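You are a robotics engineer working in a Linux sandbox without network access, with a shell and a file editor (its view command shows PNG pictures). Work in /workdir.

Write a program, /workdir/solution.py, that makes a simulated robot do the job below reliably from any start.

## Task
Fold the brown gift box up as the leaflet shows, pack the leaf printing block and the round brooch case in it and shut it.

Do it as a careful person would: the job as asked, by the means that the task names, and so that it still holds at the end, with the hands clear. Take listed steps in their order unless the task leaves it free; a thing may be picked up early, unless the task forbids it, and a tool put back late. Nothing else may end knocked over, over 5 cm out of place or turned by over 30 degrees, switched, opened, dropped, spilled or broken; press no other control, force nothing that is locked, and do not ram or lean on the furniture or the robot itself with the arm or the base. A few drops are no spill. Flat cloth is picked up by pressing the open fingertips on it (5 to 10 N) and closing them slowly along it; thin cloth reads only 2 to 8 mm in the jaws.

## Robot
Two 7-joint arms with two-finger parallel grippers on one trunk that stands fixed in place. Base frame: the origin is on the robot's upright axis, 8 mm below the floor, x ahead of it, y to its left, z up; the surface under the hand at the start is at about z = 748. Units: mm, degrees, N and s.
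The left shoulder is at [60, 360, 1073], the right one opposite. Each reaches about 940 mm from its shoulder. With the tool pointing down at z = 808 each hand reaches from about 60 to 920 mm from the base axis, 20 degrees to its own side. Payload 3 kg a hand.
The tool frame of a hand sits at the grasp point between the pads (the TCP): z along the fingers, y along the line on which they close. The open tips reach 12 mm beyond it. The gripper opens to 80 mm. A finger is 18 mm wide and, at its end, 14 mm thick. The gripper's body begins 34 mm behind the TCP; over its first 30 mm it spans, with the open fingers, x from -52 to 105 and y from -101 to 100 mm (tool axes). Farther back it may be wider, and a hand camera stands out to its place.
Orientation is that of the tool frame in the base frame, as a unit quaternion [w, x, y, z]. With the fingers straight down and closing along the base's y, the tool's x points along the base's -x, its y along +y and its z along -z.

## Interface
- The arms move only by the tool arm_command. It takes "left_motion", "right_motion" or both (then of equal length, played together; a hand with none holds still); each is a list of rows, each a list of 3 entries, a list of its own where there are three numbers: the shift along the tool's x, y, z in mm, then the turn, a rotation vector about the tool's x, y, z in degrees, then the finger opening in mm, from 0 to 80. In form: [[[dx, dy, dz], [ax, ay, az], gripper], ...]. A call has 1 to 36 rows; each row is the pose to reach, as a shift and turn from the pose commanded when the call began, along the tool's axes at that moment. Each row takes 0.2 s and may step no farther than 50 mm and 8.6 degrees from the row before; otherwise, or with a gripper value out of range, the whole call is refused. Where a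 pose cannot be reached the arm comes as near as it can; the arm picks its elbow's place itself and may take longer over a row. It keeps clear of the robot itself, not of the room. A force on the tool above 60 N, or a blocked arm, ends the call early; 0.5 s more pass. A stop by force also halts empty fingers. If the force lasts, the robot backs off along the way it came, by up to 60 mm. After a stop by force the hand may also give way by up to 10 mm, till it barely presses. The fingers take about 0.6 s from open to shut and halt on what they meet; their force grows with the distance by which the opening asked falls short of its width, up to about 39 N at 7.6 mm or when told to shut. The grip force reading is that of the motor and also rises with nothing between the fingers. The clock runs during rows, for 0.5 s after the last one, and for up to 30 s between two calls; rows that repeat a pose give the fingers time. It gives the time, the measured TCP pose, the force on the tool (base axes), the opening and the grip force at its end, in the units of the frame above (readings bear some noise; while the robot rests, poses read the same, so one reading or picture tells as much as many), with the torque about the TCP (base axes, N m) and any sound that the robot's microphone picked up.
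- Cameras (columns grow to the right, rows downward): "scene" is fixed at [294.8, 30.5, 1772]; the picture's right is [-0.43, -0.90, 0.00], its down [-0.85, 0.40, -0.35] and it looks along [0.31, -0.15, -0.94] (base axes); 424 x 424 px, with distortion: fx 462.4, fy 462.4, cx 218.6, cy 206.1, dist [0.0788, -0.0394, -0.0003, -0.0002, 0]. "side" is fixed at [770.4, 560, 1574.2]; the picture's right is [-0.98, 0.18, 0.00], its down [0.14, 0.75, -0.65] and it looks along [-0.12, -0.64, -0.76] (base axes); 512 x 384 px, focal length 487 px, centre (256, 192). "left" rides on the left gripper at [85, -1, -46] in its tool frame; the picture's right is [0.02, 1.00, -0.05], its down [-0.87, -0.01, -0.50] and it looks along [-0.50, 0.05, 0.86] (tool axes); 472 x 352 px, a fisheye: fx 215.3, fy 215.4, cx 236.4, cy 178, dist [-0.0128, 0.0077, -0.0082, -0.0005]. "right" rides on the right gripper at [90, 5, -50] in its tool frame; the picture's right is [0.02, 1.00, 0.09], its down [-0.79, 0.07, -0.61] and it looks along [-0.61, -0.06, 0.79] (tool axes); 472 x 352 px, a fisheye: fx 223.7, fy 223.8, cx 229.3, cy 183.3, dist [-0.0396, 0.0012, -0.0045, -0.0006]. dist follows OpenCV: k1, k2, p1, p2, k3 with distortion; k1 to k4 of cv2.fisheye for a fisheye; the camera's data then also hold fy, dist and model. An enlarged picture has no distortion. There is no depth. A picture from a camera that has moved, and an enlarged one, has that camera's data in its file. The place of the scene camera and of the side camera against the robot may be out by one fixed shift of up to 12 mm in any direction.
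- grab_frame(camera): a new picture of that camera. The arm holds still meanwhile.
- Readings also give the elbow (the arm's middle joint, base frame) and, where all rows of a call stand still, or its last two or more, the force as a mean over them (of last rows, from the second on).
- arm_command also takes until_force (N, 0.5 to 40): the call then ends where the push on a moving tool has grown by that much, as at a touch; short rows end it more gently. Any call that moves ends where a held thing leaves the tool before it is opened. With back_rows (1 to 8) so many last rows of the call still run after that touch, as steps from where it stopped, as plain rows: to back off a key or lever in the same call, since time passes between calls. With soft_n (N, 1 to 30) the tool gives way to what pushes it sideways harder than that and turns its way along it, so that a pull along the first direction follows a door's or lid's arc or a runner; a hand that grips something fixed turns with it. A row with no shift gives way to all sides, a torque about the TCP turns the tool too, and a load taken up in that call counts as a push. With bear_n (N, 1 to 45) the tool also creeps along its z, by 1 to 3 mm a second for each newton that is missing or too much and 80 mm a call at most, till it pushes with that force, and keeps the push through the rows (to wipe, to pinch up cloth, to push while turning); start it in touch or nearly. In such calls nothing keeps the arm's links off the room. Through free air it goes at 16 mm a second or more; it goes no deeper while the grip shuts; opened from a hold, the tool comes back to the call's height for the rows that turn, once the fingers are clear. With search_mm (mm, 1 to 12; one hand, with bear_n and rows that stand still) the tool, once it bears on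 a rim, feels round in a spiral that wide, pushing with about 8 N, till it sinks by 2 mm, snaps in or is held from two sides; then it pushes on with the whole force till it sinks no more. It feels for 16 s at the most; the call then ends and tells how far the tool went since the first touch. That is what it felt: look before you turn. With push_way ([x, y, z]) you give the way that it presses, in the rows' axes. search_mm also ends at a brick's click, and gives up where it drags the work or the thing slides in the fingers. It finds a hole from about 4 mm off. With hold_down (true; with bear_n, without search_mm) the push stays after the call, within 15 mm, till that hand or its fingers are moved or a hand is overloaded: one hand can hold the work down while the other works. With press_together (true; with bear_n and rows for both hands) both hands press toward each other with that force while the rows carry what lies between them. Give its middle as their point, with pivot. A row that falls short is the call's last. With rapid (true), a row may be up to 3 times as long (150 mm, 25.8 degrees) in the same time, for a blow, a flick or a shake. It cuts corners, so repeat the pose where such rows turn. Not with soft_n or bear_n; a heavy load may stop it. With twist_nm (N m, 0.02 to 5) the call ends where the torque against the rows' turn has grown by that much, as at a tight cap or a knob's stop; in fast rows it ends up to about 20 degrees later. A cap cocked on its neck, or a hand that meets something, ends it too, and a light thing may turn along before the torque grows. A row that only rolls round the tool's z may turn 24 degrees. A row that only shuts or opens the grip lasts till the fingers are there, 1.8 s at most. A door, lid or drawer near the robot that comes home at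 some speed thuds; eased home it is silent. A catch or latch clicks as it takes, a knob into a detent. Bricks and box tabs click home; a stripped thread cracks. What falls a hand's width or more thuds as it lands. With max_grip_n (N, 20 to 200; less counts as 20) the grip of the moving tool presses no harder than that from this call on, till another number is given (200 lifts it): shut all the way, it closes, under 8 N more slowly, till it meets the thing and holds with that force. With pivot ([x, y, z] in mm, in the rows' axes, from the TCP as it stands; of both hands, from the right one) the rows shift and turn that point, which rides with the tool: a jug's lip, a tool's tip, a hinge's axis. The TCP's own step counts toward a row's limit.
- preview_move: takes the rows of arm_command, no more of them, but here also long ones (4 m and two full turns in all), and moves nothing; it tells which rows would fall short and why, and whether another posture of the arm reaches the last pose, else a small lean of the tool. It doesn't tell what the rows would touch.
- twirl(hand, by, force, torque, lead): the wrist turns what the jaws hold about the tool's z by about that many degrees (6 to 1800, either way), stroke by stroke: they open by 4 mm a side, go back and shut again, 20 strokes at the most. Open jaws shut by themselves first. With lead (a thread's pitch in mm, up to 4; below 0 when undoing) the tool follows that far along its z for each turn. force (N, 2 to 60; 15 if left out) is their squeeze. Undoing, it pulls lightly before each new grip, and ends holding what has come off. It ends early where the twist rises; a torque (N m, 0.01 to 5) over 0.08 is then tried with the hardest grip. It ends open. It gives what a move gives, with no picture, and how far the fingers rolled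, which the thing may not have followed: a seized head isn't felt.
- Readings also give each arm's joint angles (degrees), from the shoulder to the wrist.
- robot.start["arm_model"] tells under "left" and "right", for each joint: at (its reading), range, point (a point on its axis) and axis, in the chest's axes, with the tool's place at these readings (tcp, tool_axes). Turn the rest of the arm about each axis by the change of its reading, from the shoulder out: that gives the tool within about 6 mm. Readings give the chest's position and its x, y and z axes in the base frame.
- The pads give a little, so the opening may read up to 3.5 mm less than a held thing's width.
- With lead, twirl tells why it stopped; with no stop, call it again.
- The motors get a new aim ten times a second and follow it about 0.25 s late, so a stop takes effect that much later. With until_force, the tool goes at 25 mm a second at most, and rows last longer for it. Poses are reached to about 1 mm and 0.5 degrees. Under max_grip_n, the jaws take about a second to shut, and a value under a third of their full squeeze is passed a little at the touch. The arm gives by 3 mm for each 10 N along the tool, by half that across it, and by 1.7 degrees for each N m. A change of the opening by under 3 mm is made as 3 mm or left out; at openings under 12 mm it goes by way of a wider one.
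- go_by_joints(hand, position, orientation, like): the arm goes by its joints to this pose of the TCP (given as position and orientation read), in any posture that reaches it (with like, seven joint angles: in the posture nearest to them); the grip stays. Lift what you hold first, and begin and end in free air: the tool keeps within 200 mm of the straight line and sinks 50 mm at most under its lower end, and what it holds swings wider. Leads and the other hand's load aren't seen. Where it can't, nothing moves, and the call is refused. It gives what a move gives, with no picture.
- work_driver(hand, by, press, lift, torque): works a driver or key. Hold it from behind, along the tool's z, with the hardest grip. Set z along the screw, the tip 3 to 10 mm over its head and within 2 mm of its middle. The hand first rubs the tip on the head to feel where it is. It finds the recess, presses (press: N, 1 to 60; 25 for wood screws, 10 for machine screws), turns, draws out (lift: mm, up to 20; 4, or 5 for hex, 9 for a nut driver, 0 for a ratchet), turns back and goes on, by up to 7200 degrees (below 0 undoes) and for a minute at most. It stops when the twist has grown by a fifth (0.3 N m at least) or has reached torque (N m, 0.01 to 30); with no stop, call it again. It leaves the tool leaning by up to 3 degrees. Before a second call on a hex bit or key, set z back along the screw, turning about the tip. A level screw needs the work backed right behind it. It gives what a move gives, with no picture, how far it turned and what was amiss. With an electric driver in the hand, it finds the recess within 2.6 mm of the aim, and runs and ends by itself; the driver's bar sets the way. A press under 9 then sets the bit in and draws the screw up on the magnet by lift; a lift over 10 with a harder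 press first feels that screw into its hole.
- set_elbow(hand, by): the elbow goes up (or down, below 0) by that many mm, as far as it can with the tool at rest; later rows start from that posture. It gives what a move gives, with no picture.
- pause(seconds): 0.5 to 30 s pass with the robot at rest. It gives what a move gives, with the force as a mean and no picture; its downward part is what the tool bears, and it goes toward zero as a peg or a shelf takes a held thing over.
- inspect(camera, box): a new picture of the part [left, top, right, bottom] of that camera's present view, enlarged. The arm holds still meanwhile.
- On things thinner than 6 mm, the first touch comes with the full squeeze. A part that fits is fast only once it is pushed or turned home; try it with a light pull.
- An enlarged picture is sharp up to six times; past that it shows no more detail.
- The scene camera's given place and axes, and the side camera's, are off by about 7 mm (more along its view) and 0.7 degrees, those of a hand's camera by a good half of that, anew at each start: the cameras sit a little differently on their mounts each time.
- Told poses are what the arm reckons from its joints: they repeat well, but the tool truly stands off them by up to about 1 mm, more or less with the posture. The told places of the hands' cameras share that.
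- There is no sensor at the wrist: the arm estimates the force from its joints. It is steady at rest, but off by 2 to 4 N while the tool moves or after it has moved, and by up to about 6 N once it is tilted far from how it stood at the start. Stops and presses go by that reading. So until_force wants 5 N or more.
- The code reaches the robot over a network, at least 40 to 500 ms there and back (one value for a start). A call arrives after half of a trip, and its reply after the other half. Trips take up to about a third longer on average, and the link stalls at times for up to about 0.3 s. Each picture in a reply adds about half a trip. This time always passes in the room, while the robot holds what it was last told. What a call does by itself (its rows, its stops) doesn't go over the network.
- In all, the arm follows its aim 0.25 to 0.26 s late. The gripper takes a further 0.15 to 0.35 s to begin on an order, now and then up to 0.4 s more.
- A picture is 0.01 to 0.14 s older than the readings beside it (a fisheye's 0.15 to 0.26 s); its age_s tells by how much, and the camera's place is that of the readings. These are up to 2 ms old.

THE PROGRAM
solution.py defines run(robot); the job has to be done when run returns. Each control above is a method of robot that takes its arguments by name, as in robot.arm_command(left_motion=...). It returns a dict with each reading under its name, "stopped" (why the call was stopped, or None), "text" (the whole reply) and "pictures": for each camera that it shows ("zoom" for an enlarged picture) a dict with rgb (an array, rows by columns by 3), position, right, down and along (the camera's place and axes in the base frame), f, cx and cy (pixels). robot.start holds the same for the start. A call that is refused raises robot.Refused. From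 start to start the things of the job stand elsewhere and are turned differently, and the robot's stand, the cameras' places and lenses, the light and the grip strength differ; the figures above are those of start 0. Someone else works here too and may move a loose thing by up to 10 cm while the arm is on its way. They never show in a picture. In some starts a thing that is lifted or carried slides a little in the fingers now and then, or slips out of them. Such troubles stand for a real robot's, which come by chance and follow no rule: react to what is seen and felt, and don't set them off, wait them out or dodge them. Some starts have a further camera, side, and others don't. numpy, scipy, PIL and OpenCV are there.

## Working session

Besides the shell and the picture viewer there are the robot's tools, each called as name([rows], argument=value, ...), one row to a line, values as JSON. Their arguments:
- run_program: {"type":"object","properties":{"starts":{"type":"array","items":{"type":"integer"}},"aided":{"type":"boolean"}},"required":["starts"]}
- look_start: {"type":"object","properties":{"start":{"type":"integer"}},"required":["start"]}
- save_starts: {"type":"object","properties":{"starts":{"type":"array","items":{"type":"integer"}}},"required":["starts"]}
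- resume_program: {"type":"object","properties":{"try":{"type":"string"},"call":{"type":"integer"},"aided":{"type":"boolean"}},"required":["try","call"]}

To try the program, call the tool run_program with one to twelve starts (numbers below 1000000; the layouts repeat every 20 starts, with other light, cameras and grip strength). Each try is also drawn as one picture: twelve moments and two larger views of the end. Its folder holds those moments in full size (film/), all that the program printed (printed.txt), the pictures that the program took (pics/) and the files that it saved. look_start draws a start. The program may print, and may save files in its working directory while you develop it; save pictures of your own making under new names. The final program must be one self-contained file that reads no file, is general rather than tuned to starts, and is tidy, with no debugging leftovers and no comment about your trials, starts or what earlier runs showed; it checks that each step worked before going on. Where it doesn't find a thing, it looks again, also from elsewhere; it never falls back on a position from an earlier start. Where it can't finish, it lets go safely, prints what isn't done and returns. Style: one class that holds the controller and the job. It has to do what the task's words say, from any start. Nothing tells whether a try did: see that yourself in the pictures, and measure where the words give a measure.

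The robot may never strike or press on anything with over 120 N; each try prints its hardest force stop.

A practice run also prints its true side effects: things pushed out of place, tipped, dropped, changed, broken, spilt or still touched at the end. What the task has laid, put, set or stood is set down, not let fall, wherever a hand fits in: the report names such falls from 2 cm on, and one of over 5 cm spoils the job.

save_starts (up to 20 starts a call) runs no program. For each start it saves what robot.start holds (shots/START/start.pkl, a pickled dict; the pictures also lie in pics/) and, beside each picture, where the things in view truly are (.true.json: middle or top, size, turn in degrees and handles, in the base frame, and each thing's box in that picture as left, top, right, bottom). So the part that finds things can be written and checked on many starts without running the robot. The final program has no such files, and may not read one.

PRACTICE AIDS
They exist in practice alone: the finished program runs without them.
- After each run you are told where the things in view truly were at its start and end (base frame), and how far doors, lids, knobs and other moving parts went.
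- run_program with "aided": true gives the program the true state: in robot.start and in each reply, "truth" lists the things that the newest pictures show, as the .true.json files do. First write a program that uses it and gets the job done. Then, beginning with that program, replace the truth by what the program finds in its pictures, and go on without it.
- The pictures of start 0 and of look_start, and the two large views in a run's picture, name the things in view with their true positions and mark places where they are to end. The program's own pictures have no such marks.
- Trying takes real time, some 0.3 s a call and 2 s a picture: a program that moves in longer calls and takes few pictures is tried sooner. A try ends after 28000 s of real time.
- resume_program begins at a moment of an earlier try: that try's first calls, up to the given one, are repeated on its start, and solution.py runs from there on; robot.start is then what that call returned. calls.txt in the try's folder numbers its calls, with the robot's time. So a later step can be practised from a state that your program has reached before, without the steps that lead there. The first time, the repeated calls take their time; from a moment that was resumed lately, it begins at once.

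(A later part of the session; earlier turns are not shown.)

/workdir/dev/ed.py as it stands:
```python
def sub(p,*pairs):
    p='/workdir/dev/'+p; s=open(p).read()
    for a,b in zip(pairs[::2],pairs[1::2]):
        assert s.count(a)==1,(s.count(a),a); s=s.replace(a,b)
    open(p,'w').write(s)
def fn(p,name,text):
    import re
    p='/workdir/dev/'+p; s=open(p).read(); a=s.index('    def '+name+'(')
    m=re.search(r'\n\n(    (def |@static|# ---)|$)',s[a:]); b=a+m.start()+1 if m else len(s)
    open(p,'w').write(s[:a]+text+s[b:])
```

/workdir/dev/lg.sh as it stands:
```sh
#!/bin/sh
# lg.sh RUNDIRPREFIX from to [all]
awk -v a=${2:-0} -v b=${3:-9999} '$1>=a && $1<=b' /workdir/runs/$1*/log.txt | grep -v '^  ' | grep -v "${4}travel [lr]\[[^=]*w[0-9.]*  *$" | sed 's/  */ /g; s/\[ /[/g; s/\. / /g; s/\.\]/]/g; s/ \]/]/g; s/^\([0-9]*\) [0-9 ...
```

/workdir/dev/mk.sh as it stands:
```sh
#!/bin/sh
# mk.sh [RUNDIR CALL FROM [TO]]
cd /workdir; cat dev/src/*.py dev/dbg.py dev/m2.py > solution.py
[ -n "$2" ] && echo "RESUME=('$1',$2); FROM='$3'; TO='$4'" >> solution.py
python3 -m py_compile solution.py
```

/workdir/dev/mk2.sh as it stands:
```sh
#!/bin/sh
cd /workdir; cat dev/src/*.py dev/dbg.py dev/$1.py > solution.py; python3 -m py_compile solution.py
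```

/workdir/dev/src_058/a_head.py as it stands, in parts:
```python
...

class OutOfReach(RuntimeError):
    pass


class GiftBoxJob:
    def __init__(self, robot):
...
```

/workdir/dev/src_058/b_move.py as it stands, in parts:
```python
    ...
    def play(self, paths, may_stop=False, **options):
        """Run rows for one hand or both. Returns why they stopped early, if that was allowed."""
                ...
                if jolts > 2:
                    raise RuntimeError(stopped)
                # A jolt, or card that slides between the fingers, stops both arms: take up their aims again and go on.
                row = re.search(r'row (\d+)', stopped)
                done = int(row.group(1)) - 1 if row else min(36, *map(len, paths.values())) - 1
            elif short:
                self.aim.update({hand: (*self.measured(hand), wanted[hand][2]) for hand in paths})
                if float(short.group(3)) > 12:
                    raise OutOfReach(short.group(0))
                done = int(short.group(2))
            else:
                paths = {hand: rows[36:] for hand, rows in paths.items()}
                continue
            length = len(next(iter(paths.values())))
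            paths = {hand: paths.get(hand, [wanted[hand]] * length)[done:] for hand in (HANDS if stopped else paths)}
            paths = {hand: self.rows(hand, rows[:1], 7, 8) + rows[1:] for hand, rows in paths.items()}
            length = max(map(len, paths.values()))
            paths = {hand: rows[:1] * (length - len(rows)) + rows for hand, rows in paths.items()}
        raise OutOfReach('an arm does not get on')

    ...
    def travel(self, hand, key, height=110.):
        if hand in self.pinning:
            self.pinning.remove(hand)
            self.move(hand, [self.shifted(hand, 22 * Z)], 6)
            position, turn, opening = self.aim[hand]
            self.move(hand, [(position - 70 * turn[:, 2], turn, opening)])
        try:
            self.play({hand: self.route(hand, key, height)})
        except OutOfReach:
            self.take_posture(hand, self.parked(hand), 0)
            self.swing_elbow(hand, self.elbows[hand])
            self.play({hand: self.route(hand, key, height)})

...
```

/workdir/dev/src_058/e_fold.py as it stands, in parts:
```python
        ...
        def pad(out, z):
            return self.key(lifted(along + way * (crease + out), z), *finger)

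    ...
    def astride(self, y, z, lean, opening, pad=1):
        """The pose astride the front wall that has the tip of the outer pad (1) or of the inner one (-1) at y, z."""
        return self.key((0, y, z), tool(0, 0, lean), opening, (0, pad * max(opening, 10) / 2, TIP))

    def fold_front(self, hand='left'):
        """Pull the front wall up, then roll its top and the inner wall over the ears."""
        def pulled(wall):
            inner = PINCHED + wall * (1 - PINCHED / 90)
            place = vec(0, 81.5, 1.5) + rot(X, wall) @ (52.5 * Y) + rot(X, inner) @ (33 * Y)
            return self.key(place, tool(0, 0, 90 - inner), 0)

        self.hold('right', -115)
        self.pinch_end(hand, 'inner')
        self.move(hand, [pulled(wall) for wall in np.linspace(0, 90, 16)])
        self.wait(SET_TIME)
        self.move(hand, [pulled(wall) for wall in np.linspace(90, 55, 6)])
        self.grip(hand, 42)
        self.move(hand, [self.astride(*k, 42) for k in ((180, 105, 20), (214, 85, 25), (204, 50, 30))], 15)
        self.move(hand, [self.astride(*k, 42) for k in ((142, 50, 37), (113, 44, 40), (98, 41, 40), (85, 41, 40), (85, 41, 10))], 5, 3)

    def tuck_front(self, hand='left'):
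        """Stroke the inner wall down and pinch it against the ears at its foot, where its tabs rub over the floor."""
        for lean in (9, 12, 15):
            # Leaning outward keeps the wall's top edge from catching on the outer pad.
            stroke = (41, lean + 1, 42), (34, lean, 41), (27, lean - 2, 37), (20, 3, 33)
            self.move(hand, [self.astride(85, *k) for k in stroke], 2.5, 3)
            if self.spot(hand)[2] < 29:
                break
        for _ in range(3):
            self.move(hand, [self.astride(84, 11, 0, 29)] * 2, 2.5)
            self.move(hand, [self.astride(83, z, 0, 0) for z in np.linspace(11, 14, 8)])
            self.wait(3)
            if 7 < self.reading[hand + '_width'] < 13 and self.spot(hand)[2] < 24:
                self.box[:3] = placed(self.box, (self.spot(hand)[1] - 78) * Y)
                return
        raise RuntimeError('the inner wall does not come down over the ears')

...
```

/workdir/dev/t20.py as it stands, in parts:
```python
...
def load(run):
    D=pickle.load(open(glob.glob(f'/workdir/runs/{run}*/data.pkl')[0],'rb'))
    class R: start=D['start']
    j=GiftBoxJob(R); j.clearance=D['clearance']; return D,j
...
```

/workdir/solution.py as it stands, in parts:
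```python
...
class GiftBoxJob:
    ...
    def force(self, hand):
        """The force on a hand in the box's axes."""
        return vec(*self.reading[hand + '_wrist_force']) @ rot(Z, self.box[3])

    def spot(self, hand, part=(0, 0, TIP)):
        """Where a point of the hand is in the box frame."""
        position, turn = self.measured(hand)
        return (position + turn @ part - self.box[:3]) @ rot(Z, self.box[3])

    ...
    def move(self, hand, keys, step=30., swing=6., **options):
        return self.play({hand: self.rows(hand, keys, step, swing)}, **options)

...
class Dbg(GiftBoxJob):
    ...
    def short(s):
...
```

resume_program(try="058_start117", call=211, aided=true)

```text
start 117: the program ran to its end; ended at 604 s after 13 calls; force stops 0; side effects: gift box inner is still touched; gift box back is still touched; picture: runs/059_start117/film.png
truly, at the start (base frame, mm): brown gift box middle [448.0, -99.0, 750.0], turned -145.0 degrees; leaf printing block middle [433.0, 239.0, 770.0], turned 104.0 degrees; brown gift box inside top [449.0, -101.0, 751.0], turned -145.0 degrees; round brooch case middle [467.0, 132.0, 769.0], turned 147.0 degrees; brown gift box left lid wing middle [643.0, -220.0, 750.0], turned to 0.0 degrees (shut 90.0, open 0.0); brown gift box lid middle [567.0, -269.0, 750.0], turned to 0.0 degrees (shut 90.0, open 0.0); brown gift box left back ear middle [592.0, -128.0, 750.0], turned to 0.0 degrees (shut 90.0, open 0.0); brown gift box lid flap middle [622.0, -348.0, 750.0], turned to 0.0 degrees (shut 90.0, open 0.0); brown gift box back wall middle [509.0, -186.0, 750.0], turned to -0.0 degrees (shut 90.0, open 0.0); gift box leaflet middle [797.0, 9.0, 881.0], turned -64.0 degrees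; brown gift box right lid wing middle [494.0, -324.0, 750.0], turned to 0.0 degrees (shut 90.0, open 0.0); brown gift box left side middle [531.0, -41.0, 750.0], turned to -0.0 degrees (shut 90.0, open 0.0); brown gift box right back ear middle [426.0, -244.0, 750.0], turned to 0.0 degrees (shut 90.0, open 0.0); goods board middle [435.0, 192.0, 755.0], turned 21.0 degrees; brown gift box right side middle [365.0, -157.0, 750.0], turned to -0.0 degrees (shut 90.0, open 0.0); brown gift box left front ear middle [470.0, 47.0, 750.0], turned to -0.0 degrees (shut 90.0, open 0.0)
truly, at the end (base frame, mm): brown gift box middle [530.0, -179.0, 750.0], turned -173.0 degrees; leaf printing block middle [433.0, 239.0, 770.0], turned 104.0 degrees; brown gift box inside top [530.0, -181.0, 751.0], turned -173.0 degrees; round brooch case middle [467.0, 132.0, 769.0], turned 147.0 degrees; brown gift box wall top middle [521.0, -103.0, 800.0], turned to 67.4 degrees (shut 90.0, open 0.0); brown gift box back wall middle [544.0, -284.0, 750.0], turned to -0.0 degrees (shut 90.0, open 0.0); brown gift box inner wall middle [524.0, -130.0, 803.0], turned to 14.7 degrees (shut 90.0, open 0.0); brown gift box front wall middle [520.0, -99.0, 774.0], turned to 92.6 degrees (shut 90.0, open 0.0); brown gift box left back ear middle [592.0, -252.0, 777.0], turned to 85.4 degrees (shut 90.0, open 0.0); brown gift box right back ear middle [489.0, -266.0, 777.0], turned to 84.5 degrees (shut 90.0, open 0.0); brown gift box right front ear middle [469.0, -120.0, 777.0], turned to 115.2 degrees (shut 90.0, open 0.0); brown gift box left front ear middle [574.0, -106.0, 777.0], turned to 113.8 degrees (shut 90.0, open 0.0); brown gift box lid middle [556.0, -385.0, 750.0], turned to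 0.3 degrees (shut 90.0, open 0.0); brown gift box right side middle [452.0, -189.0, 774.0], turned to 83.5 degrees (shut 90.0, open 0.0); brown gift box left side middle [609.0, -169.0, 774.0], turned to 83.7 degrees (shut 90.0, open 0.0); brown gift box left lid wing middle [647.0, -376.0, 750.0], turned to 0.1 degrees (shut 90.0, open 0.0)
truly, parts that move: brown gift box left lid wing turns from 90 (shut) to 0 (open) degrees: 0 at the start, 0 to 0.1 on the way, 0.1 at the end; brown gift box lid turns from 90 (shut) to 0 (open) degrees: 0 at the start, 0 to 0.7 on the way, 0.3 at the end; brown gift box left back ear turns from 90 (shut) to 0 (open) degrees: 0 at the start, -18 to 150.7 on the way, 85.4 at the end; brown gift box lid flap turns from 90 (shut) to 0 (open) degrees: 0 at the start, 0 to 0 on the way, 0 at the end; brown gift box back wall turns from 90 (shut) to 0 (open) degrees: -0 at the start, -0.8 to 2.9 on the way, -0 at the end; brown gift box right lid wing turns from 90 (shut) to 0 (open) degrees: 0 at the start, 0 to 0.1 on the way, 0.1 at the end; brown gift box left side turns from 90 (shut) to 0 (open) degrees: -0 at the start, -0 to 144.9 on the way, 83.7 at the end; brown gift box right back ear turns from 90 (shut) to 0 (open) degrees: 0 at the start, -18.2 to 149.3 on the way, 84.5 at the end
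```

```bash
cd /workdir && sed 's/  */ /g' runs/059*/log.txt | cut -c1-140
```

```text
212 589s wait Ls=85 Lfe=87 Rfe=88 Lbe=85 Rbe=84 fw=50 wt=28 err[-1.8 -0.8 -0.3 0.1]
213 592s l[ 0.5 115.4 61.3] F[0. 1. 1.] w42.2 fw=71 wt=36 iw=3
214 593s l[ 0.3 107. 59.3] F[-1. 1. 2.] w42.4 fw=76 wt=39
215 594s l[ 0.1 97.6 57.7] F[-0. 1. 2.] w42.2 Rs=86 Lfe=88 fw=82 iw=4
216 595s l[ 0.3 89.7 55.8] F[-2. 2. 2.] w42.4 fw=87 wt=41
217 596s l[ 0.3 82.5 54.4] F[-1. 4. 1.] w42.2 Lfe=93 Rfe=92 fw=91 wt=44 tilt1
218 598s l[ 0.3 75.7 54.9] F[-2. 8. 2.] w41.8 Lfe=99 Rfe=99 wt=58 iw=7 bw=3 tilt3
219 599s l[ 1. 72. 54.9] F[-1. 11. 6.] w41.4 Ls=82 Rs=82 Lfe=105 Rfe=107 fw=92 wt=60 iw=9
220 600s l[ 1. 69.1 51.6] F[-0. 5. 3.] w41.8 Lfe=110 Rfe=112 wt=62 bw=0 err[-2.7 1.2 -0.3 0.3] tilt1
221 601s l[ 1. 68.6 50.5] F[-2. 5. 6.] w41.6 Lfe=112 Rfe=114 wt=65 tilt0
222 602s l[ 1.3 68.4 51.2] F[-3. 10. 12.] w41.2 iw=12
223 603s l[ 2.3 68.2 52.3] F[-2. 13. 16.] w40.4 Ls=83 Rs=83 Lfe=114 wt=66 iw=14 err[-3.8 1.5 -0.3 0.7]
224 604s l[ 2.6 67.7 52.6] F[-2. 14. 18.] w40.2 
```

```bash
cd /workdir && cat > dev/m21.py <<'EOF'
RESUME=('058_start117',211)
def main(j):
    rows=j.rows('left',[j.astride(*k, 42) for k in ((142, 50, 37), (113, 52, 40), (93, 52, 40), (85, 46, 39), (85, 45, 27), (85, 41, 10))], 5, 3)
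    j.play({'left':rows[:16]})
    for i in range(16,len(rows),2): j.play({'left':rows[i:i+2]})
    rows=j.rows('left',[j.astride(85,*k) for k in ((34, 9, 41), (27, 7, 37), (20, 3, 33))], 2.5, 3)
    for i in range(0,len(rows),2): j.play({'left':rows[i:i+2]})
EOF
dev/mk2.sh m21
```

```text
(no output)
```

resume_program(try="058_start117", call=211, aided=true)

```text
start 117: the program ran to its end; ended at 612 s after 19 calls; force stops 0; side effects: gift box inner is still touched; gift box back is still touched; picture: runs/060_start117/film.png
truly, at the start (base frame, mm): brown gift box middle [448.0, -99.0, 750.0], turned -145.0 degrees; leaf printing block middle [433.0, 239.0, 770.0], turned 104.0 degrees; brown gift box inside top [449.0, -101.0, 751.0], turned -145.0 degrees; round brooch case middle [467.0, 132.0, 769.0], turned 147.0 degrees; brown gift box left lid wing middle [643.0, -220.0, 750.0], turned to 0.0 degrees (shut 90.0, open 0.0); brown gift box lid middle [567.0, -269.0, 750.0], turned to 0.0 degrees (shut 90.0, open 0.0); brown gift box left back ear middle [592.0, -128.0, 750.0], turned to 0.0 degrees (shut 90.0, open 0.0); brown gift box lid flap middle [622.0, -348.0, 750.0], turned to 0.0 degrees (shut 90.0, open 0.0); brown gift box back wall middle [509.0, -186.0, 750.0], turned to -0.0 degrees (shut 90.0, open 0.0); gift box leaflet middle [797.0, 9.0, 881.0], turned -64.0 degrees; brown gift box right lid wing middle [494.0, -324.0, 750.0], turned to 0.0 degrees (shut 90.0, open 0.0); brown gift box left side middle [531.0, -41.0, 750.0], turned to -0.0 degrees (shut 90.0, open 0.0); brown gift box right back ear middle [426.0, -244.0, 750.0], turned to 0.0 degrees (shut 90.0, open 0.0); goods board middle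 [435.0, 192.0, 755.0], turned 21.0 degrees; brown gift box right side middle [365.0, -157.0, 750.0], turned to -0.0 degrees (shut 90.0, open 0.0); brown gift box left front ear middle [470.0, 47.0, 750.0], turned to -0.0 degrees (shut 90.0, open 0.0)
truly, at the end (base frame, mm): brown gift box middle [528.0, -175.0, 750.0], turned -172.0 degrees; leaf printing block middle [433.0, 239.0, 770.0], turned 104.0 degrees; brown gift box inside top [528.0, -177.0, 751.0], turned -172.0 degrees; round brooch case middle [467.0, 132.0, 769.0], turned 147.0 degrees; brown gift box inner wall middle [519.0, -116.0, 779.0], turned to 43.4 degrees (shut 90.0, open 0.0); brown gift box front wall middle [516.0, -95.0, 774.0], turned to 90.5 degrees (shut 90.0, open 0.0); brown gift box back wall middle [542.0, -281.0, 750.0], turned to -0.0 degrees (shut 90.0, open 0.0); brown gift box wall top middle [517.0, -98.0, 798.0], turned to 98.0 degrees (shut 90.0, open 0.0); brown gift box right front ear middle [470.0, -104.0, 774.0], turned to 90.2 degrees (shut 90.0, open 0.0); brown gift box left front ear middle [564.0, -91.0, 774.0], turned to 90.0 degrees (shut 90.0, open 0.0); brown gift box left back ear middle [587.0, -248.0, 774.0], turned to 85.4 degrees (shut 90.0, open 0.0); brown gift box right back ear middle [490.0, -262.0, 774.0], turned to 84.5 degrees (shut 90.0, open 0.0); brown gift box lid middle [556.0, -381.0, 750.0], turned to 0.2 degrees (shut 90.0, open 0.0); brown gift box right side middle [452.0, -186.0, 774.0], turned to 90.1 degrees (shut 90.0, open 0.0); brown gift box left side middle [603.0, -165.0, 774.0], turned to 90.1 degrees (shut 90.0, open 0.0); brown gift box left lid wing middle [646.0, -371.0, 750.0], turned to 0.1 degrees (shut 90.0, open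 0.0)
truly, parts that move: brown gift box left lid wing turns from 90 (shut) to 0 (open) degrees: 0 at the start, 0 to 0.1 on the way, 0.1 at the end; brown gift box lid turns from 90 (shut) to 0 (open) degrees: 0 at the start, 0 to 0.3 on the way, 0.2 at the end; brown gift box left back ear turns from 90 (shut) to 0 (open) degrees: 0 at the start, 0 to 85.4 on the way, 85.4 at the end; brown gift box lid flap turns from 90 (shut) to 0 (open) degrees: 0 at the start, 0 to 0 on the way, 0 at the end; brown gift box back wall turns from 90 (shut) to 0 (open) degrees: -0 at the start, -0 to 4.3 on the way, -0 at the end; brown gift box right lid wing turns from 90 (shut) to 0 (open) degrees: 0 at the start, 0 to 0.1 on the way, 0.1 at the end; brown gift box left side turns from 90 (shut) to 0 (open) degrees: -0 at the start, -0 to 90.1 on the way, 90.1 at the end; brown gift box right back ear turns from 90 (shut) to 0 (open) degrees: 0 at the start, 0 to 84.5 on the way, 84.5 at the end
```

```bash
cd /workdir; sed 's/  */ /g' runs/060*/log.txt | cut -c1-140
```

```text
212 588s wait Ls=85 Lfe=87 Rfe=88 Lbe=85 Rbe=84 fw=50 wt=28 err[-1.8 -0.8 -0.3 0.1]
213 592s l[ -0.1 106.5 64.4] F[-1. 2. 1.] w42.2 Rs=86 fw=77 wt=34 iw=2
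214 594s l[-0.1 97.5 65.1] F[-3. 2. 2.] w42.2 Lfe=89 fw=82 bw=1 tilt1
215 595s l[ 0.1 87.4 65.9] F[-1. 2. 2.] w42.2 Rfe=89 fw=88 bw=2 tilt2
216 596s l[ 0.2 77.6 65.4] F[-1. 2. 2.] w42.2 Lfe=92 Rfe=92 fw=91 wt=40 iw=4 bw=4 tilt4
217 597s l[ 0.3 72.6 61.8] F[-1. 5. 4.] w42.0 Lfe=94 Rfe=94 wt=53 iw=6
218 598s l[ 0.9 70. 58.6] F[-1. 6. 6.] w41.8 Lfe=100 Rfe=100 wt=61 iw=8
219 599s l[ 1.3 68.3 55.9] F[1. 5. 3.] w41.8 Rfe=101 wt=63 bw=2 tilt2
220 600s l[ 0.6 67.1 53.6] F[1. 5. 3.] w41.8 wt=66 bw=-0 tilt0
221 601s l[ 0.8 66.5 51.4] F[-0. 7. 6.] w41.6 wt=68 iw=14
222 602s l[ 0.9 66.3 49. ] F[-1. 8. 10.] w41.4 iw=21
223 603s l[ 1.4 66. 48.5] F[ 1. 9. 10.] w41.2 iw=25
224 604s l[ 1.3 66.2 44.9] F[-0. 10. 12.] w41.2 Ls=87 Rs=87 wt=67 iw=35
225 606s l[ 0.9 64.5 38.9] F[1. 2. 6.] w38.2 Ls=88 Rs=88 Lfe=92 Rfe=92 wt=79 iw=32
226 607s l[ 0.7 65.6 32.8] F[-2. 1. 4.] w37.2 Ls=89 Rs=89 wt=90 iw=31
227 609s l[ 1.5 68.3 31.8] F[ 1. -2. 4.] w32.8 WEAK4 stopped in row 2 (left hand): the held thing left the tool; the commanded pose is now t
228 610s l[ 0.5 67.4 28. ] F[0. 1. 8.] w33.2 iw=34
229 611s l[ 0.5 67.9 23.4] F[-0. 2. 6.] w32.6 wt=98 iw=41
230 612s l[-0.2 68.3 21.4] F[1. 1. 6.] w32.8 iw=43
```

```bash
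cd /workdir/dev && python3 - <<'EOF'
exec(open('ed.py').read())
sub('src/e_fold.py',"""((142, 50, 37), (113, 44, 40), (98, 41, 40), (85, 41, 40), (85, 41, 10))], 5, 3)
""","""((142, 50, 37), (113, 52, 40))], 5, 3)

    def roll_over(self, hand, limit):
        \"\"\"Roll the wall's top over the ears and stroke the inner wall down; back off if that takes more than limit N.\"\"\"
        # The inner fingertip circles the crease: sliding along the card, it would wedge the wall in between the sides.
        self.move(hand, [self.astride(*k, 42) for k in ((93, 52, 40), (85, 46, 39), (85, 45, 27), (85, 41, 10))], 5, 3)
        for pose in ((37, 9, 42), (34, 9, 42), (30, 8, 37), (27, 7, 37), (23, 5, 33), (20, 3, 33), (16, 1, 29)):
            self.move(hand, [self.astride(85, *pose)], 2.5)
            if self.force(hand)[2] > limit:
                self.move(hand, [self.astride(*k, 42) for k in ((85, 41, 10), (88, 47, 27), (113, 52, 40))], 5, 3)
                return False
        return True
""",
'''"""Pull the front wall up, then roll its top and the inner wall over the ears."""''','''"""Pull the front wall up by the inner wall, then bring the open hand round behind them."""''',
'''        """Stroke the inner wall down and pinch it against the ears at its foot, where its tabs rub over the floor."""
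        for lean in (9, 12, 15):
            # Leaning outward keeps the wall's top edge from catching on the outer pad.
            stroke = (41, lean + 1, 42), (34, lean, 41), (27, lean - 2, 37), (20, 3, 33)
            self.move(hand, [self.astride(85, *k) for k in stroke], 2.5, 3)
            if self.spot(hand)[2] < 29:
                break
''','''        """Bring the inner wall down and pinch it against the ears at its foot, where its tabs rub over the floor."""
        if not any(self.roll_over(hand, limit) for limit in (22, 26, 32, 38, 44)):
            raise RuntimeError('the ears are in the way of the inner wall')
''')
EOF
cd .. && dev/mk.sh 058_start117 212 tuck_front carry_tray && cat >> solution.py <<'EOF'
_m=main
def main(j):
    mv=j.move; st=[0]
    def first(*a,**k):
        del j.move
    j.move=first; j.SKIP=j.SKIP+('move',); _m(j)
EOF
```

```text
(no output)
```

resume_program(try="058_start117", call=212, aided=true)

```text
start 117: the program ran to its end; ended at 642 s after 25 calls; force stops 0; side effects: gift box back is still touched; picture: runs/061_start117/film.png
truly, at the start (base frame, mm): brown gift box middle [448.0, -99.0, 750.0], turned -145.0 degrees; leaf printing block middle [433.0, 239.0, 770.0], turned 104.0 degrees; brown gift box inside top [449.0, -101.0, 751.0], turned -145.0 degrees; round brooch case middle [467.0, 132.0, 769.0], turned 147.0 degrees; brown gift box left lid wing middle [643.0, -220.0, 750.0], turned to 0.0 degrees (shut 90.0, open 0.0); brown gift box lid middle [567.0, -269.0, 750.0], turned to 0.0 degrees (shut 90.0, open 0.0); brown gift box left back ear middle [592.0, -128.0, 750.0], turned to 0.0 degrees (shut 90.0, open 0.0); brown gift box lid flap middle [622.0, -348.0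, 750.0], turned to 0.0 degrees (shut 90.0, open 0.0); brown gift box back wall middle [509.0, -186.0, 750.0], turned to -0.0 degrees (shut 90.0, open 0.0); gift box leaflet middle [797.0, 9.0, 881.0], turned -64.0 degrees; brown gift box right lid wing middle [494.0, -324.0, 750.0], turned to 0.0 degrees (shut 90.0, open 0.0); brown gift box left side middle [531.0, -41.0, 750.0], turned to -0.0 degrees (shut 90.0, open 0.0); brown gift box right back ear middle [426.0, -244.0, 750.0], turned to 0.0 degrees (shut 90.0, open 0.0); goods board middle [435.0, 192.0, 755.0], turned 21.0 degrees; brown gift box right side middle [365.0, -157.0, 750.0], turned to -0.0 degrees (shut 90.0, open 0.0); brown gift box left front ear middle [470.0, 47.0, 750.0], turned to -0.0 degrees (shut 90.0, open 0.0)
truly, at the end (base frame, mm): brown gift box middle [527.0, -175.0, 750.0], turned -172.0 degrees; leaf printing block middle [433.0, 239.0, 770.0], turned 104.0 degrees; brown gift box inside top [527.0, -176.0, 751.0], turned -172.0 degrees; round brooch case middle [467.0, 132.0, 769.0], turned 147.0 degrees; brown gift box inner wall middle [517.0, -101.0, 774.0], turned to 85.8 degrees (shut 90.0, open 0.0); brown gift box front wall middle [516.0, -94.0, 775.0], turned to 89.4 degrees (shut 90.0, open 0.0); brown gift box back wall middle [541.0, -280.0, 750.0], turned to -0.0 degrees (shut 90.0, open 0.0); brown gift box wall top middle [516.0, -97.0, 799.0], turned to 93.4 degrees (shut 90.0, open 0.0); brown gift box right front ear middle [469.0, -103.0, 774.0], turned to 89.6 degrees (shut 90.0, open 0.0); brown gift box left front ear middle [563.0, -91.0, 774.0], turned to 89.6 degrees (shut 90.0, open 0.0); brown gift box left back ear middle [586.0, -248.0, 774.0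], turned to 85.4 degrees (shut 90.0, open 0.0); brown gift box right back ear middle [489.0, -261.0, 774.0], turned to 84.5 degrees (shut 90.0, open 0.0); brown gift box lid middle [555.0, -380.0, 750.0], turned to 0.2 degrees (shut 90.0, open 0.0); brown gift box right side middle [451.0, -185.0, 774.0], turned to 89.7 degrees (shut 90.0, open 0.0); brown gift box left side middle [603.0, -164.0, 774.0], turned to 89.7 degrees (shut 90.0, open 0.0); brown gift box left lid wing middle [645.0, -371.0, 750.0], turned to 0.2 degrees (shut 90.0, open 0.0)
truly, parts that move: brown gift box left lid wing turns from 90 (shut) to 0 (open) degrees: 0 at the start, 0 to 0.2 on the way, 0.2 at the end; brown gift box lid turns from 90 (shut) to 0 (open) degrees: 0 at the start, 0 to 0.3 on the way, 0.2 at the end; brown gift box left back ear turns from 90 (shut) to 0 (open) degrees: 0 at the start, 0 to 85.4 on the way, 85.4 at the end; brown gift box lid flap turns from 90 (shut) to 0 (open) degrees: 0 at the start, 0 to 0 on the way, 0 at the end; brown gift box back wall turns from 90 (shut) to 0 (open) degrees: -0 at the start, -0 to 0.9 on the way, -0 at the end; brown gift box right lid wing turns from 90 (shut) to 0 (open) degrees: 0 at the start, 0 to 0.1 on the way, 0.1 at the end; brown gift box left side turns from 90 (shut) to 0 (open) degrees: -0 at the start, -0 to 90 on the way, 89.7 at the end; brown gift box right back ear turns from 90 (shut) to 0 (open) degrees: 0 at the start, 0 to 84.5 on the way, 84.5 at the end
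The box is folded, packed and shut.
```

```bash
cd /workdir && C=110 dev/lg.sh 061
```

```text
213 wait Ls=83 Rs=82 Lfe=117 Rfe=120 Lbe=85 Rbe=84 fw=93 wt=66 iw=15 err[-3.4 1.3 -0.3 0.6]
213 STEP tuck_front 
214 roll_over l[2.9 66.8 52.5] F[-4 17 27] w40.2 iw=16
215 roll_over l[0 97.3 65.9] F[-2 0 2] w42.4 Lfe=87 Rfe=88 fw=74 wt=45 iw=6 err[-1.8 -0.6 -0.3 0.1]
216 roll_over l[1.2 66.1 48.2] F[-3 9 9] w41.2 Ls=86 Rs=86 Lfe=99 Rfe=99 fw=91 wt=68 iw=26
217 roll_over l[1.3 65.1 44.9] F[-2 9 8] w41.4 wt=66 iw=36
218 roll_over l[1 64.4 39.9] F[-1 5 5] w42 Ls=88 Rs=88 Lfe=98 Rfe=98 wt=73
219 roll_over l[0.7 66.1 34.1] F[1 2 3] w37.2 Lfe=92 Rfe=92 fw=89 wt=87 iw=34
220 roll_over l[0.5 66.4 30.7] F[-1 3 4] w37 Ls=90 Rs=90 fw=91 wt=92
221 roll_over l[0.8 67 28.3] F[1 1 0] w33.6 WEAK4 row 3 (left hand): HELD Lfe=90 Rfe=90 wt=97
222 roll_over l[0.6 68.9 26] F[2 1 5] w33.2 iw=38
223 roll_over l[0.6 68.2 21.8] F[1 1 6] w33 wt=98 iw=43
224 roll_over l[0.4 69.8 17.4] F[1 1 4] w29.2 iw=52
225 tuck_front l[0.6 69.6 11.7] F[0 4 6] w29.4 iw=55
226 tuck_front l[-0.4 79.5 12] F[0 5 -2] w9.2 Ls=88 Rs=88 wt=74 iw=107 err[-0.6 -1.3 -0.3 0] tilt1
227 wait l[-0.3 79.5 13] F[-1 5 -2] w9.2 
227 STEP lock_front err[-1 0.2 -0.3 0.1]
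228 lock_front l[0.4 77.4 10.4] F[-5 10 24] w9.2 tilt0
229 lock_front l[0 79.5 8.6] F[-1 1 0] w13.6 fw=90 wt=80 iw=100
230 lock_front l[0.1 80.4 7.2] F[-1 -2 6] w13.8 heard: click, click wt=81
231 lock_front l[0.4 80.5 6.5] F[-5 0 15] w14 wt=88 iw=92
232 lock_front l[0.5 80.8 6] F[-4 5 21] w14.4 Ls=90 Rs=90 fw=91 wt=94 iw=87
233 lock_front l[0.7 80.9 6] F[-7 4 26] w14.4 
234 lock_front l[0.9 80.2 5.9] F[-8 3 30] w13.6 
235 wait l[1 80.2 5.9] F[-7 4 30] w13.6 
236 lock_front l[0 80.3 7] F[-1 0 -1] w13.4 fw=90 iw=86
237 lock_front l[0 78.7 6.8] F[-1 2 -0] w30.4 
```

```bash
cd /workdir/dev && python3 - <<'EOF'
exec(open('ed.py').read())
sub('src/a_head.py',"class OutOfReach(RuntimeError):\n    pass\n\n\n","")
sub('src/b_move.py',"raise OutOfReach(short.group(0))","raise RuntimeError(short.group(0))",
"raise OutOfReach('an arm does not get on')","raise RuntimeError('a pose stays out of reach')",
"        except OutOfReach:\n","        except RuntimeError as trouble:\n            if 'out of reach' not in str(trouble):\n                raise\n")
EOF
cd .. && cat dev/src/*.py > solution.py && python3 -m py_compile solution.py && grep -c OutOfReach solution.py; python3 -m pyflakes solution.py 2>&1 | head; awk 'length>135' solution.py | wc -l; grep -n 'truth\|open(\|pickle' solution.py; cp -r dev/src dev/src_062
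python3 - <<'EOF'
import json,glob,collections
c=collections.Counter()
for f in glob.glob('/workdir/shots/*/pics/*scene*.true.json'):
    d=json.load(open(f)); d=d if isinstance(d,list) else next(v for v in d.values() if isinstance(v,list))
    for t in d:
        if t['name'] in('leaf printing block','round brooch case'): c[t['name'],t.get('tilt')]+=1
print(c)
EOF
```

```text
0
python3.13: No module named pyflakes
1
Counter({('leaf printing block', 0): 40, ('round brooch case', 0): 40})
```

run_program(starts=[1000,1001,1002,1003,1004,1005,1006,1007,1008,1009])

```text
start 1000: the program ran to its end; ended at 1043 s after 424 calls; force stops 0; side effects: none; picture: runs/062_start1000/film.png
truly, at the start (base frame, mm): brown gift box middle [540.0, -99.0, 749.0], turned 165.0 degrees; leaf printing block middle [658.0, 158.0, 769.0], turned -32.0 degrees; brown gift box inside top [540.0, -100.0, 751.0], turned 165.0 degrees; round brooch case middle [561.0, 231.0, 768.0], turned 146.0 degrees; brown gift box back wall middle [512.0, -201.0, 749.0], turned to -0.0 degrees (shut 90.0, open 0.0); brown gift box right back ear middle [415.0, -174.0, 749.0], turned to 0.0 degrees (shut 90.0, open 0.0); goods board middle [618.0, 183.0, 754.0], turned -122.0 degrees; brown gift box lid middle [485.0, -298.0, 749.0], turned to 0.0 degrees (shut 90.0, open 0.0); brown gift box right side middle [443.0, -72.0, 749.0], turned to -0.0 degrees (shut 90.0, open 0.0); brown gift box left back ear middle [609.0, -228.0, 749.0], turned to 0.0 degrees (shut 90.0, open 0.0); brown gift box right lid wing middle [396.0, -277.0, 749.0], turned to 0.0 degrees (shut 90.0, open 0.0); brown gift box left side middle [638.0, -126.0, 749.0], turned to -0.0 degrees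 (shut 90.0, open 0.0); brown gift box left lid wing middle [572.0, -326.0, 749.0], turned to 0.0 degrees (shut 90.0, open 0.0); brown gift box front wall middle [568.0, 4.0, 749.0], turned to -0.0 degrees (shut 90.0, open 0.0); brown gift box lid flap middle [459.0, -391.0, 749.0], turned to 0.0 degrees (shut 90.0, open 0.0); brown gift box right front ear middle [471.0, 32.0, 749.0], turned to -0.0 degrees (shut 90.0, open 0.0)
truly, at the end (base frame, mm): brown gift box middle [545.0, -94.0, 749.0], turned -177.0 degrees; leaf printing block middle [547.0, -75.0, 760.0], turned 4.0 degrees; brown gift box inside top [546.0, -96.0, 751.0], turned -177.0 degrees; round brooch case middle [535.0, -141.0, 759.0], turned 136.0 degrees; goods board middle [618.0, 183.0, 754.0], turned -122.0 degrees; brown gift box wall top middle [541.0, -16.0, 798.0], turned to 90.6 degrees (shut 90.0, open 0.0); brown gift box back wall middle [550.0, -177.0, 774.0], turned to 87.4 degrees (shut 90.0, open 0.0); brown gift box left back ear middle [599.0, -170.0, 774.0], turned to 89.4 degrees (shut 90.0, open 0.0); brown gift box left front ear middle [588.0, -13.0, 774.0], turned to 89.6 degrees (shut 90.0, open 0.0); brown gift box front wall middle [540.0, -13.0, 774.0], turned to 89.4 degrees (shut 90.0, open 0.0); brown gift box inner wall middle [541.0, -20.0, 774.0], turned to 88.6 degrees (shut 90.0, open 0.0); brown gift box lid flap middle [541.0, -24.0, 778.0], turned to 87.0 degrees (shut 90.0, open 0.0); brown gift box right back ear middle [501.0, -176.0, 774.0], turned to 89.4 degrees (shut 90.0, open 0.0); brown gift box right front ear middle [493.0, -19.0, 774.0], turned to 89.6 degrees (shut 90.0, open 0.0); brown gift box lid middle [546.0, -102.0, 798.0], turned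 to 92.7 degrees (shut 90.0, open 0.0); brown gift box left lid wing middle [617.0, -94.0, 779.0], turned to 90.4 degrees (shut 90.0, open 0.0)
truly, parts that move: brown gift box back wall turns from 90 (shut) to 0 (open) degrees: -0 at the start, -0.1 to 90.5 on the way, 87.4 at the end; brown gift box right back ear turns from 90 (shut) to 0 (open) degrees: 0 at the start, -17.8 to 149.6 on the way, 89.4 at the end; brown gift box lid turns from 90 (shut) to 0 (open) degrees: 0 at the start, 0 to 92.7 on the way, 92.7 at the end; brown gift box right side turns from 90 (shut) to 0 (open) degrees: -0 at the start, -0 to 144 on the way, 89.5 at the end; brown gift box left back ear turns from 90 (shut) to 0 (open) degrees: 0 at the start, -21.7 to 150.4 on the way, 89.4 at the end; brown gift box right lid wing turns from 90 (shut) to 0 (open) degrees: 0 at the start, 0 to 153.2 on the way, 91.5 at the end; brown gift box left side turns from 90 (shut) to 0 (open) degrees: -0 at the start, -0 to 145.6 on the way, 89.5 at the end; brown gift box left lid wing turns from 90 (shut) to 0 (open) degrees: 0 at the start, 0 to 151.5 on the way, 90.4 at the end
The box is folded, packed and shut.

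start 1001: the program ran to its end; ended at 1174 s after 457 calls; force stops 0; side effects: none; picture: runs/062_start1001/film.png
truly, at the start (base frame, mm): brown gift box middle [411.0, -136.0, 740.0], turned -167.0 degrees; leaf printing block middle [510.0, 138.0, 760.0], turned -120.0 degrees; brown gift box inside top [411.0, -137.0, 741.0], turned -167.0 degrees; round brooch case middle [453.0, 234.0, 759.0], turned -54.0 degrees; brown gift box left lid wing middle [545.0, -321.0, 740.0], turned to 0.0 degrees (shut 90.0, open 0.0); brown gift box left back ear middle [532.0, -217.0, 740.0], turned to 0.0 degrees (shut 90.0, open 0.0); brown gift box lid middle [456.0, -338.0, 740.0], turned to 0.0 degrees (shut 90.0, open 0.0); brown gift box back wall middle [434.0, -239.0, 740.0], turned to -0.0 degrees (shut 90.0, open 0.0); brown gift box lid flap middle [477.0, -432.0, 740.0], turned to 0.0 degrees (shut 90.0, open 0.0); brown gift box left side middle [510.0, -114.0, 740.0], turned to -0.0 degrees (shut 90.0, open 0.0); brown gift box right lid wing middle [368.0, -361.0, 740.0], turned to 0.0 degrees (shut 90.0, open 0.0); brown gift box right back ear middle [335.0, -261.0, 740.0], turned to 0.0 degrees (shut 90.0, open 0.0); gift box leaflet middle [806.0, -202.0, 871.0], turned -67.0 degrees; goods board middle [495.0, 176.0, 745.0], turned -155.0 degrees; brown gift box right side middle [312.0, -158.0, 740.0], turned to -0.0 degrees (shut 90.0, open 0.0); brown gift box left front ear middle [486.0, -9.0, 740.0], turned to -0.0 degrees (shut 90.0, open 0.0)
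truly, at the end (base frame, mm): brown gift box middle [504.0, -135.0, 740.0], turned -175.0 degrees; leaf printing block middle [511.0, -119.0, 750.0], turned 6.0 degrees; brown gift box inside top [504.0, -137.0, 741.0], turned -175.0 degrees; round brooch case middle [497.0, -184.0, 749.0], turned -64.0 degrees; goods board middle [495.0, 176.0, 745.0], turned -155.0 degrees; brown gift box wall top middle [497.0, -57.0, 789.0], turned to 91.9 degrees (shut 90.0, open 0.0); brown gift box left front ear middle [544.0, -52.0, 765.0], turned to 89.6 degrees (shut 90.0, open 0.0); brown gift box front wall middle [497.0, -53.0, 764.0], turned to 89.4 degrees (shut 90.0, open 0.0); brown gift box inner wall middle [498.0, -60.0, 764.0], turned to 87.3 degrees (shut 90.0, open 0.0); brown gift box lid flap middle [498.0, -65.0, 768.0], turned to 86.8 degrees (shut 90.0, open 0.0); brown gift box right front ear middle [450.0, -61.0, 765.0], turned to 89.6 degrees (shut 90.0, open 0.0); brown gift box left back ear middle [560.0, -209.0, 764.0], turned to 89.4 degrees (shut 90.0, open 0.0); brown gift box back wall middle [512.0, -217.0, 764.0], turned to 87.4 degrees (shut 90.0, open 0.0); brown gift box right back ear middle [462.0, -217.0, 764.0], turned to 89.4 degrees (shut 90.0, open 0.0); gift box leaflet middle [806.0, -202.0, 871.0], turned -67.0 degrees; brown gift box lid middle [505.0, -142.0, 788.0], turned to 92.9 degrees (shut 90.0, open 0.0)
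truly, parts that move: brown gift box left lid wing turns from 90 (shut) to 0 (open) degrees: 0 at the start, 0 to 152.4 on the way, 91.1 at the end; brown gift box left back ear turns from 90 (shut) to 0 (open) degrees: 0 at the start, -19 to 150.5 on the way, 89.4 at the end; brown gift box lid turns from 90 (shut) to 0 (open) degrees: 0 at the start, 0 to 92.9 on the way, 92.9 at the end; brown gift box back wall turns from 90 (shut) to 0 (open) degrees: -0 at the start, -0.8 to 90.5 on the way, 87.4 at the end; brown gift box lid flap turns from 90 (shut) to 0 (open) degrees: 0 at the start, -2.7 to 112.9 on the way, 86.8 at the end; brown gift box left side turns from 90 (shut) to 0 (open) degrees: -0 at the start, -0 to 144.8 on the way, 89.6 at the end; brown gift box right lid wing turns from 90 (shut) to 0 (open) degrees: 0 at the start, 0 to 153.5 on the way, 91.7 at the end; brown gift box right back ear turns from 90 (shut) to 0 (open) degrees: 0 at the start, -28.4 to 149.8 on the way, 89.4 at the end
The box is folded, packed and shut.

start 1002: the program ran to its end; ended at 1341 s after 541 calls; force stops 0; side effects: none; picture: runs/062_start1002/film.png
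truly, at the start (base frame, mm): brown gift box middle [464.0, -36.0, 741.0], turned -168.0 degrees; leaf printing block middle [513.0, 226.0, 760.0], turned 87.0 degrees; brown gift box inside top [464.0, -37.0, 743.0], turned -168.0 degrees; round brooch case middle [414.0, 262.0, 761.0], turned 90.0 degrees; brown gift box left side middle [563.0, -15.0, 741.0], turned to -0.0 degrees (shut 90.0, open 0.0); brown gift box back wall middle [485.0, -140.0, 741.0], turned to -0.0 degrees (shut 90.0, open 0.0); brown gift box right side middle [365.0, -56.0, 741.0], turned to -0.0 degrees (shut 90.0, open 0.0); brown gift box front wall middle [442.0, 68.0, 741.0], turned to -0.0 degrees (shut 90.0, open 0.0); brown gift box left back ear middle [584.0, -119.0, 741.0], turned to 0.0 degrees (shut 90.0, open 0.0); goods board middle [455.0, 244.0, 746.0], turned -98.0 degrees; brown gift box left front ear middle [541.0, 90.0, 741.0], turned to -0.0 degrees (shut 90.0, open 0.0); brown gift box wall top middle [436.0, 96.0, 741.0], turned to -0.0 degrees (shut 90.0, open 0.0); brown gift box right back ear middle [386.0, -160.0, 741.0], turned to 0.0 degrees (shut 90.0, open 0.0); brown gift box right front ear middle [343.0, 49.0, 741.0], turned to -0.0 degrees (shut 90.0, open 0.0); brown gift box inner wall middle [431.0, 122.0, 741.0], turned to 0.0 degrees (shut 90.0, open 0.0); gift box leaflet middle [762.0, -48.0, 872.0], turned -79.0 degrees
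truly, at the end (base frame, mm): brown gift box middle [488.0, -9.0, 741.0], turned -178.0 degrees; leaf printing block middle [489.0, 5.0, 751.0], turned -178.0 degrees; brown gift box inside top [488.0, -11.0, 743.0], turned -178.0 degrees; round brooch case middle [474.0, -53.0, 751.0], turned 80.0 degrees; goods board middle [455.0, 244.0, 746.0], turned -98.0 degrees; brown gift box wall top middle [485.0, 69.0, 790.0], turned to 90.3 degrees (shut 90.0, open 0.0); brown gift box left front ear middle [533.0, 70.0, 766.0], turned to 89.6 degrees (shut 90.0, open 0.0); brown gift box left back ear middle [539.0, -86.0, 766.0], turned to 89.4 degrees (shut 90.0, open 0.0); brown gift box back wall middle [490.0, -92.0, 766.0], turned to 87.5 degrees (shut 90.0, open 0.0); brown gift box front wall middle [485.0, 72.0, 766.0], turned to 89.4 degrees (shut 90.0, open 0.0); brown gift box inner wall middle [485.0, 65.0, 766.0], turned to 88.9 degrees (shut 90.0, open 0.0); brown gift box lid flap middle [486.0, 61.0, 769.0], turned to 86.7 degrees (shut 90.0, open 0.0); gift box leaflet middle [762.0, -48.0, 872.0], turned -79.0 degrees; brown gift box right back ear middle [441.0, -89.0, 766.0], turned to 89.4 degrees (shut 90.0, open 0.0); brown gift box right front ear middle [438.0, 68.0, 766.0], turned to 89.6 degrees (shut 90.0, open 0.0); brown gift box lid middle [488.0, -16.0, 790.0], turned to 93.0 degrees (shut 90.0, open 0.0)
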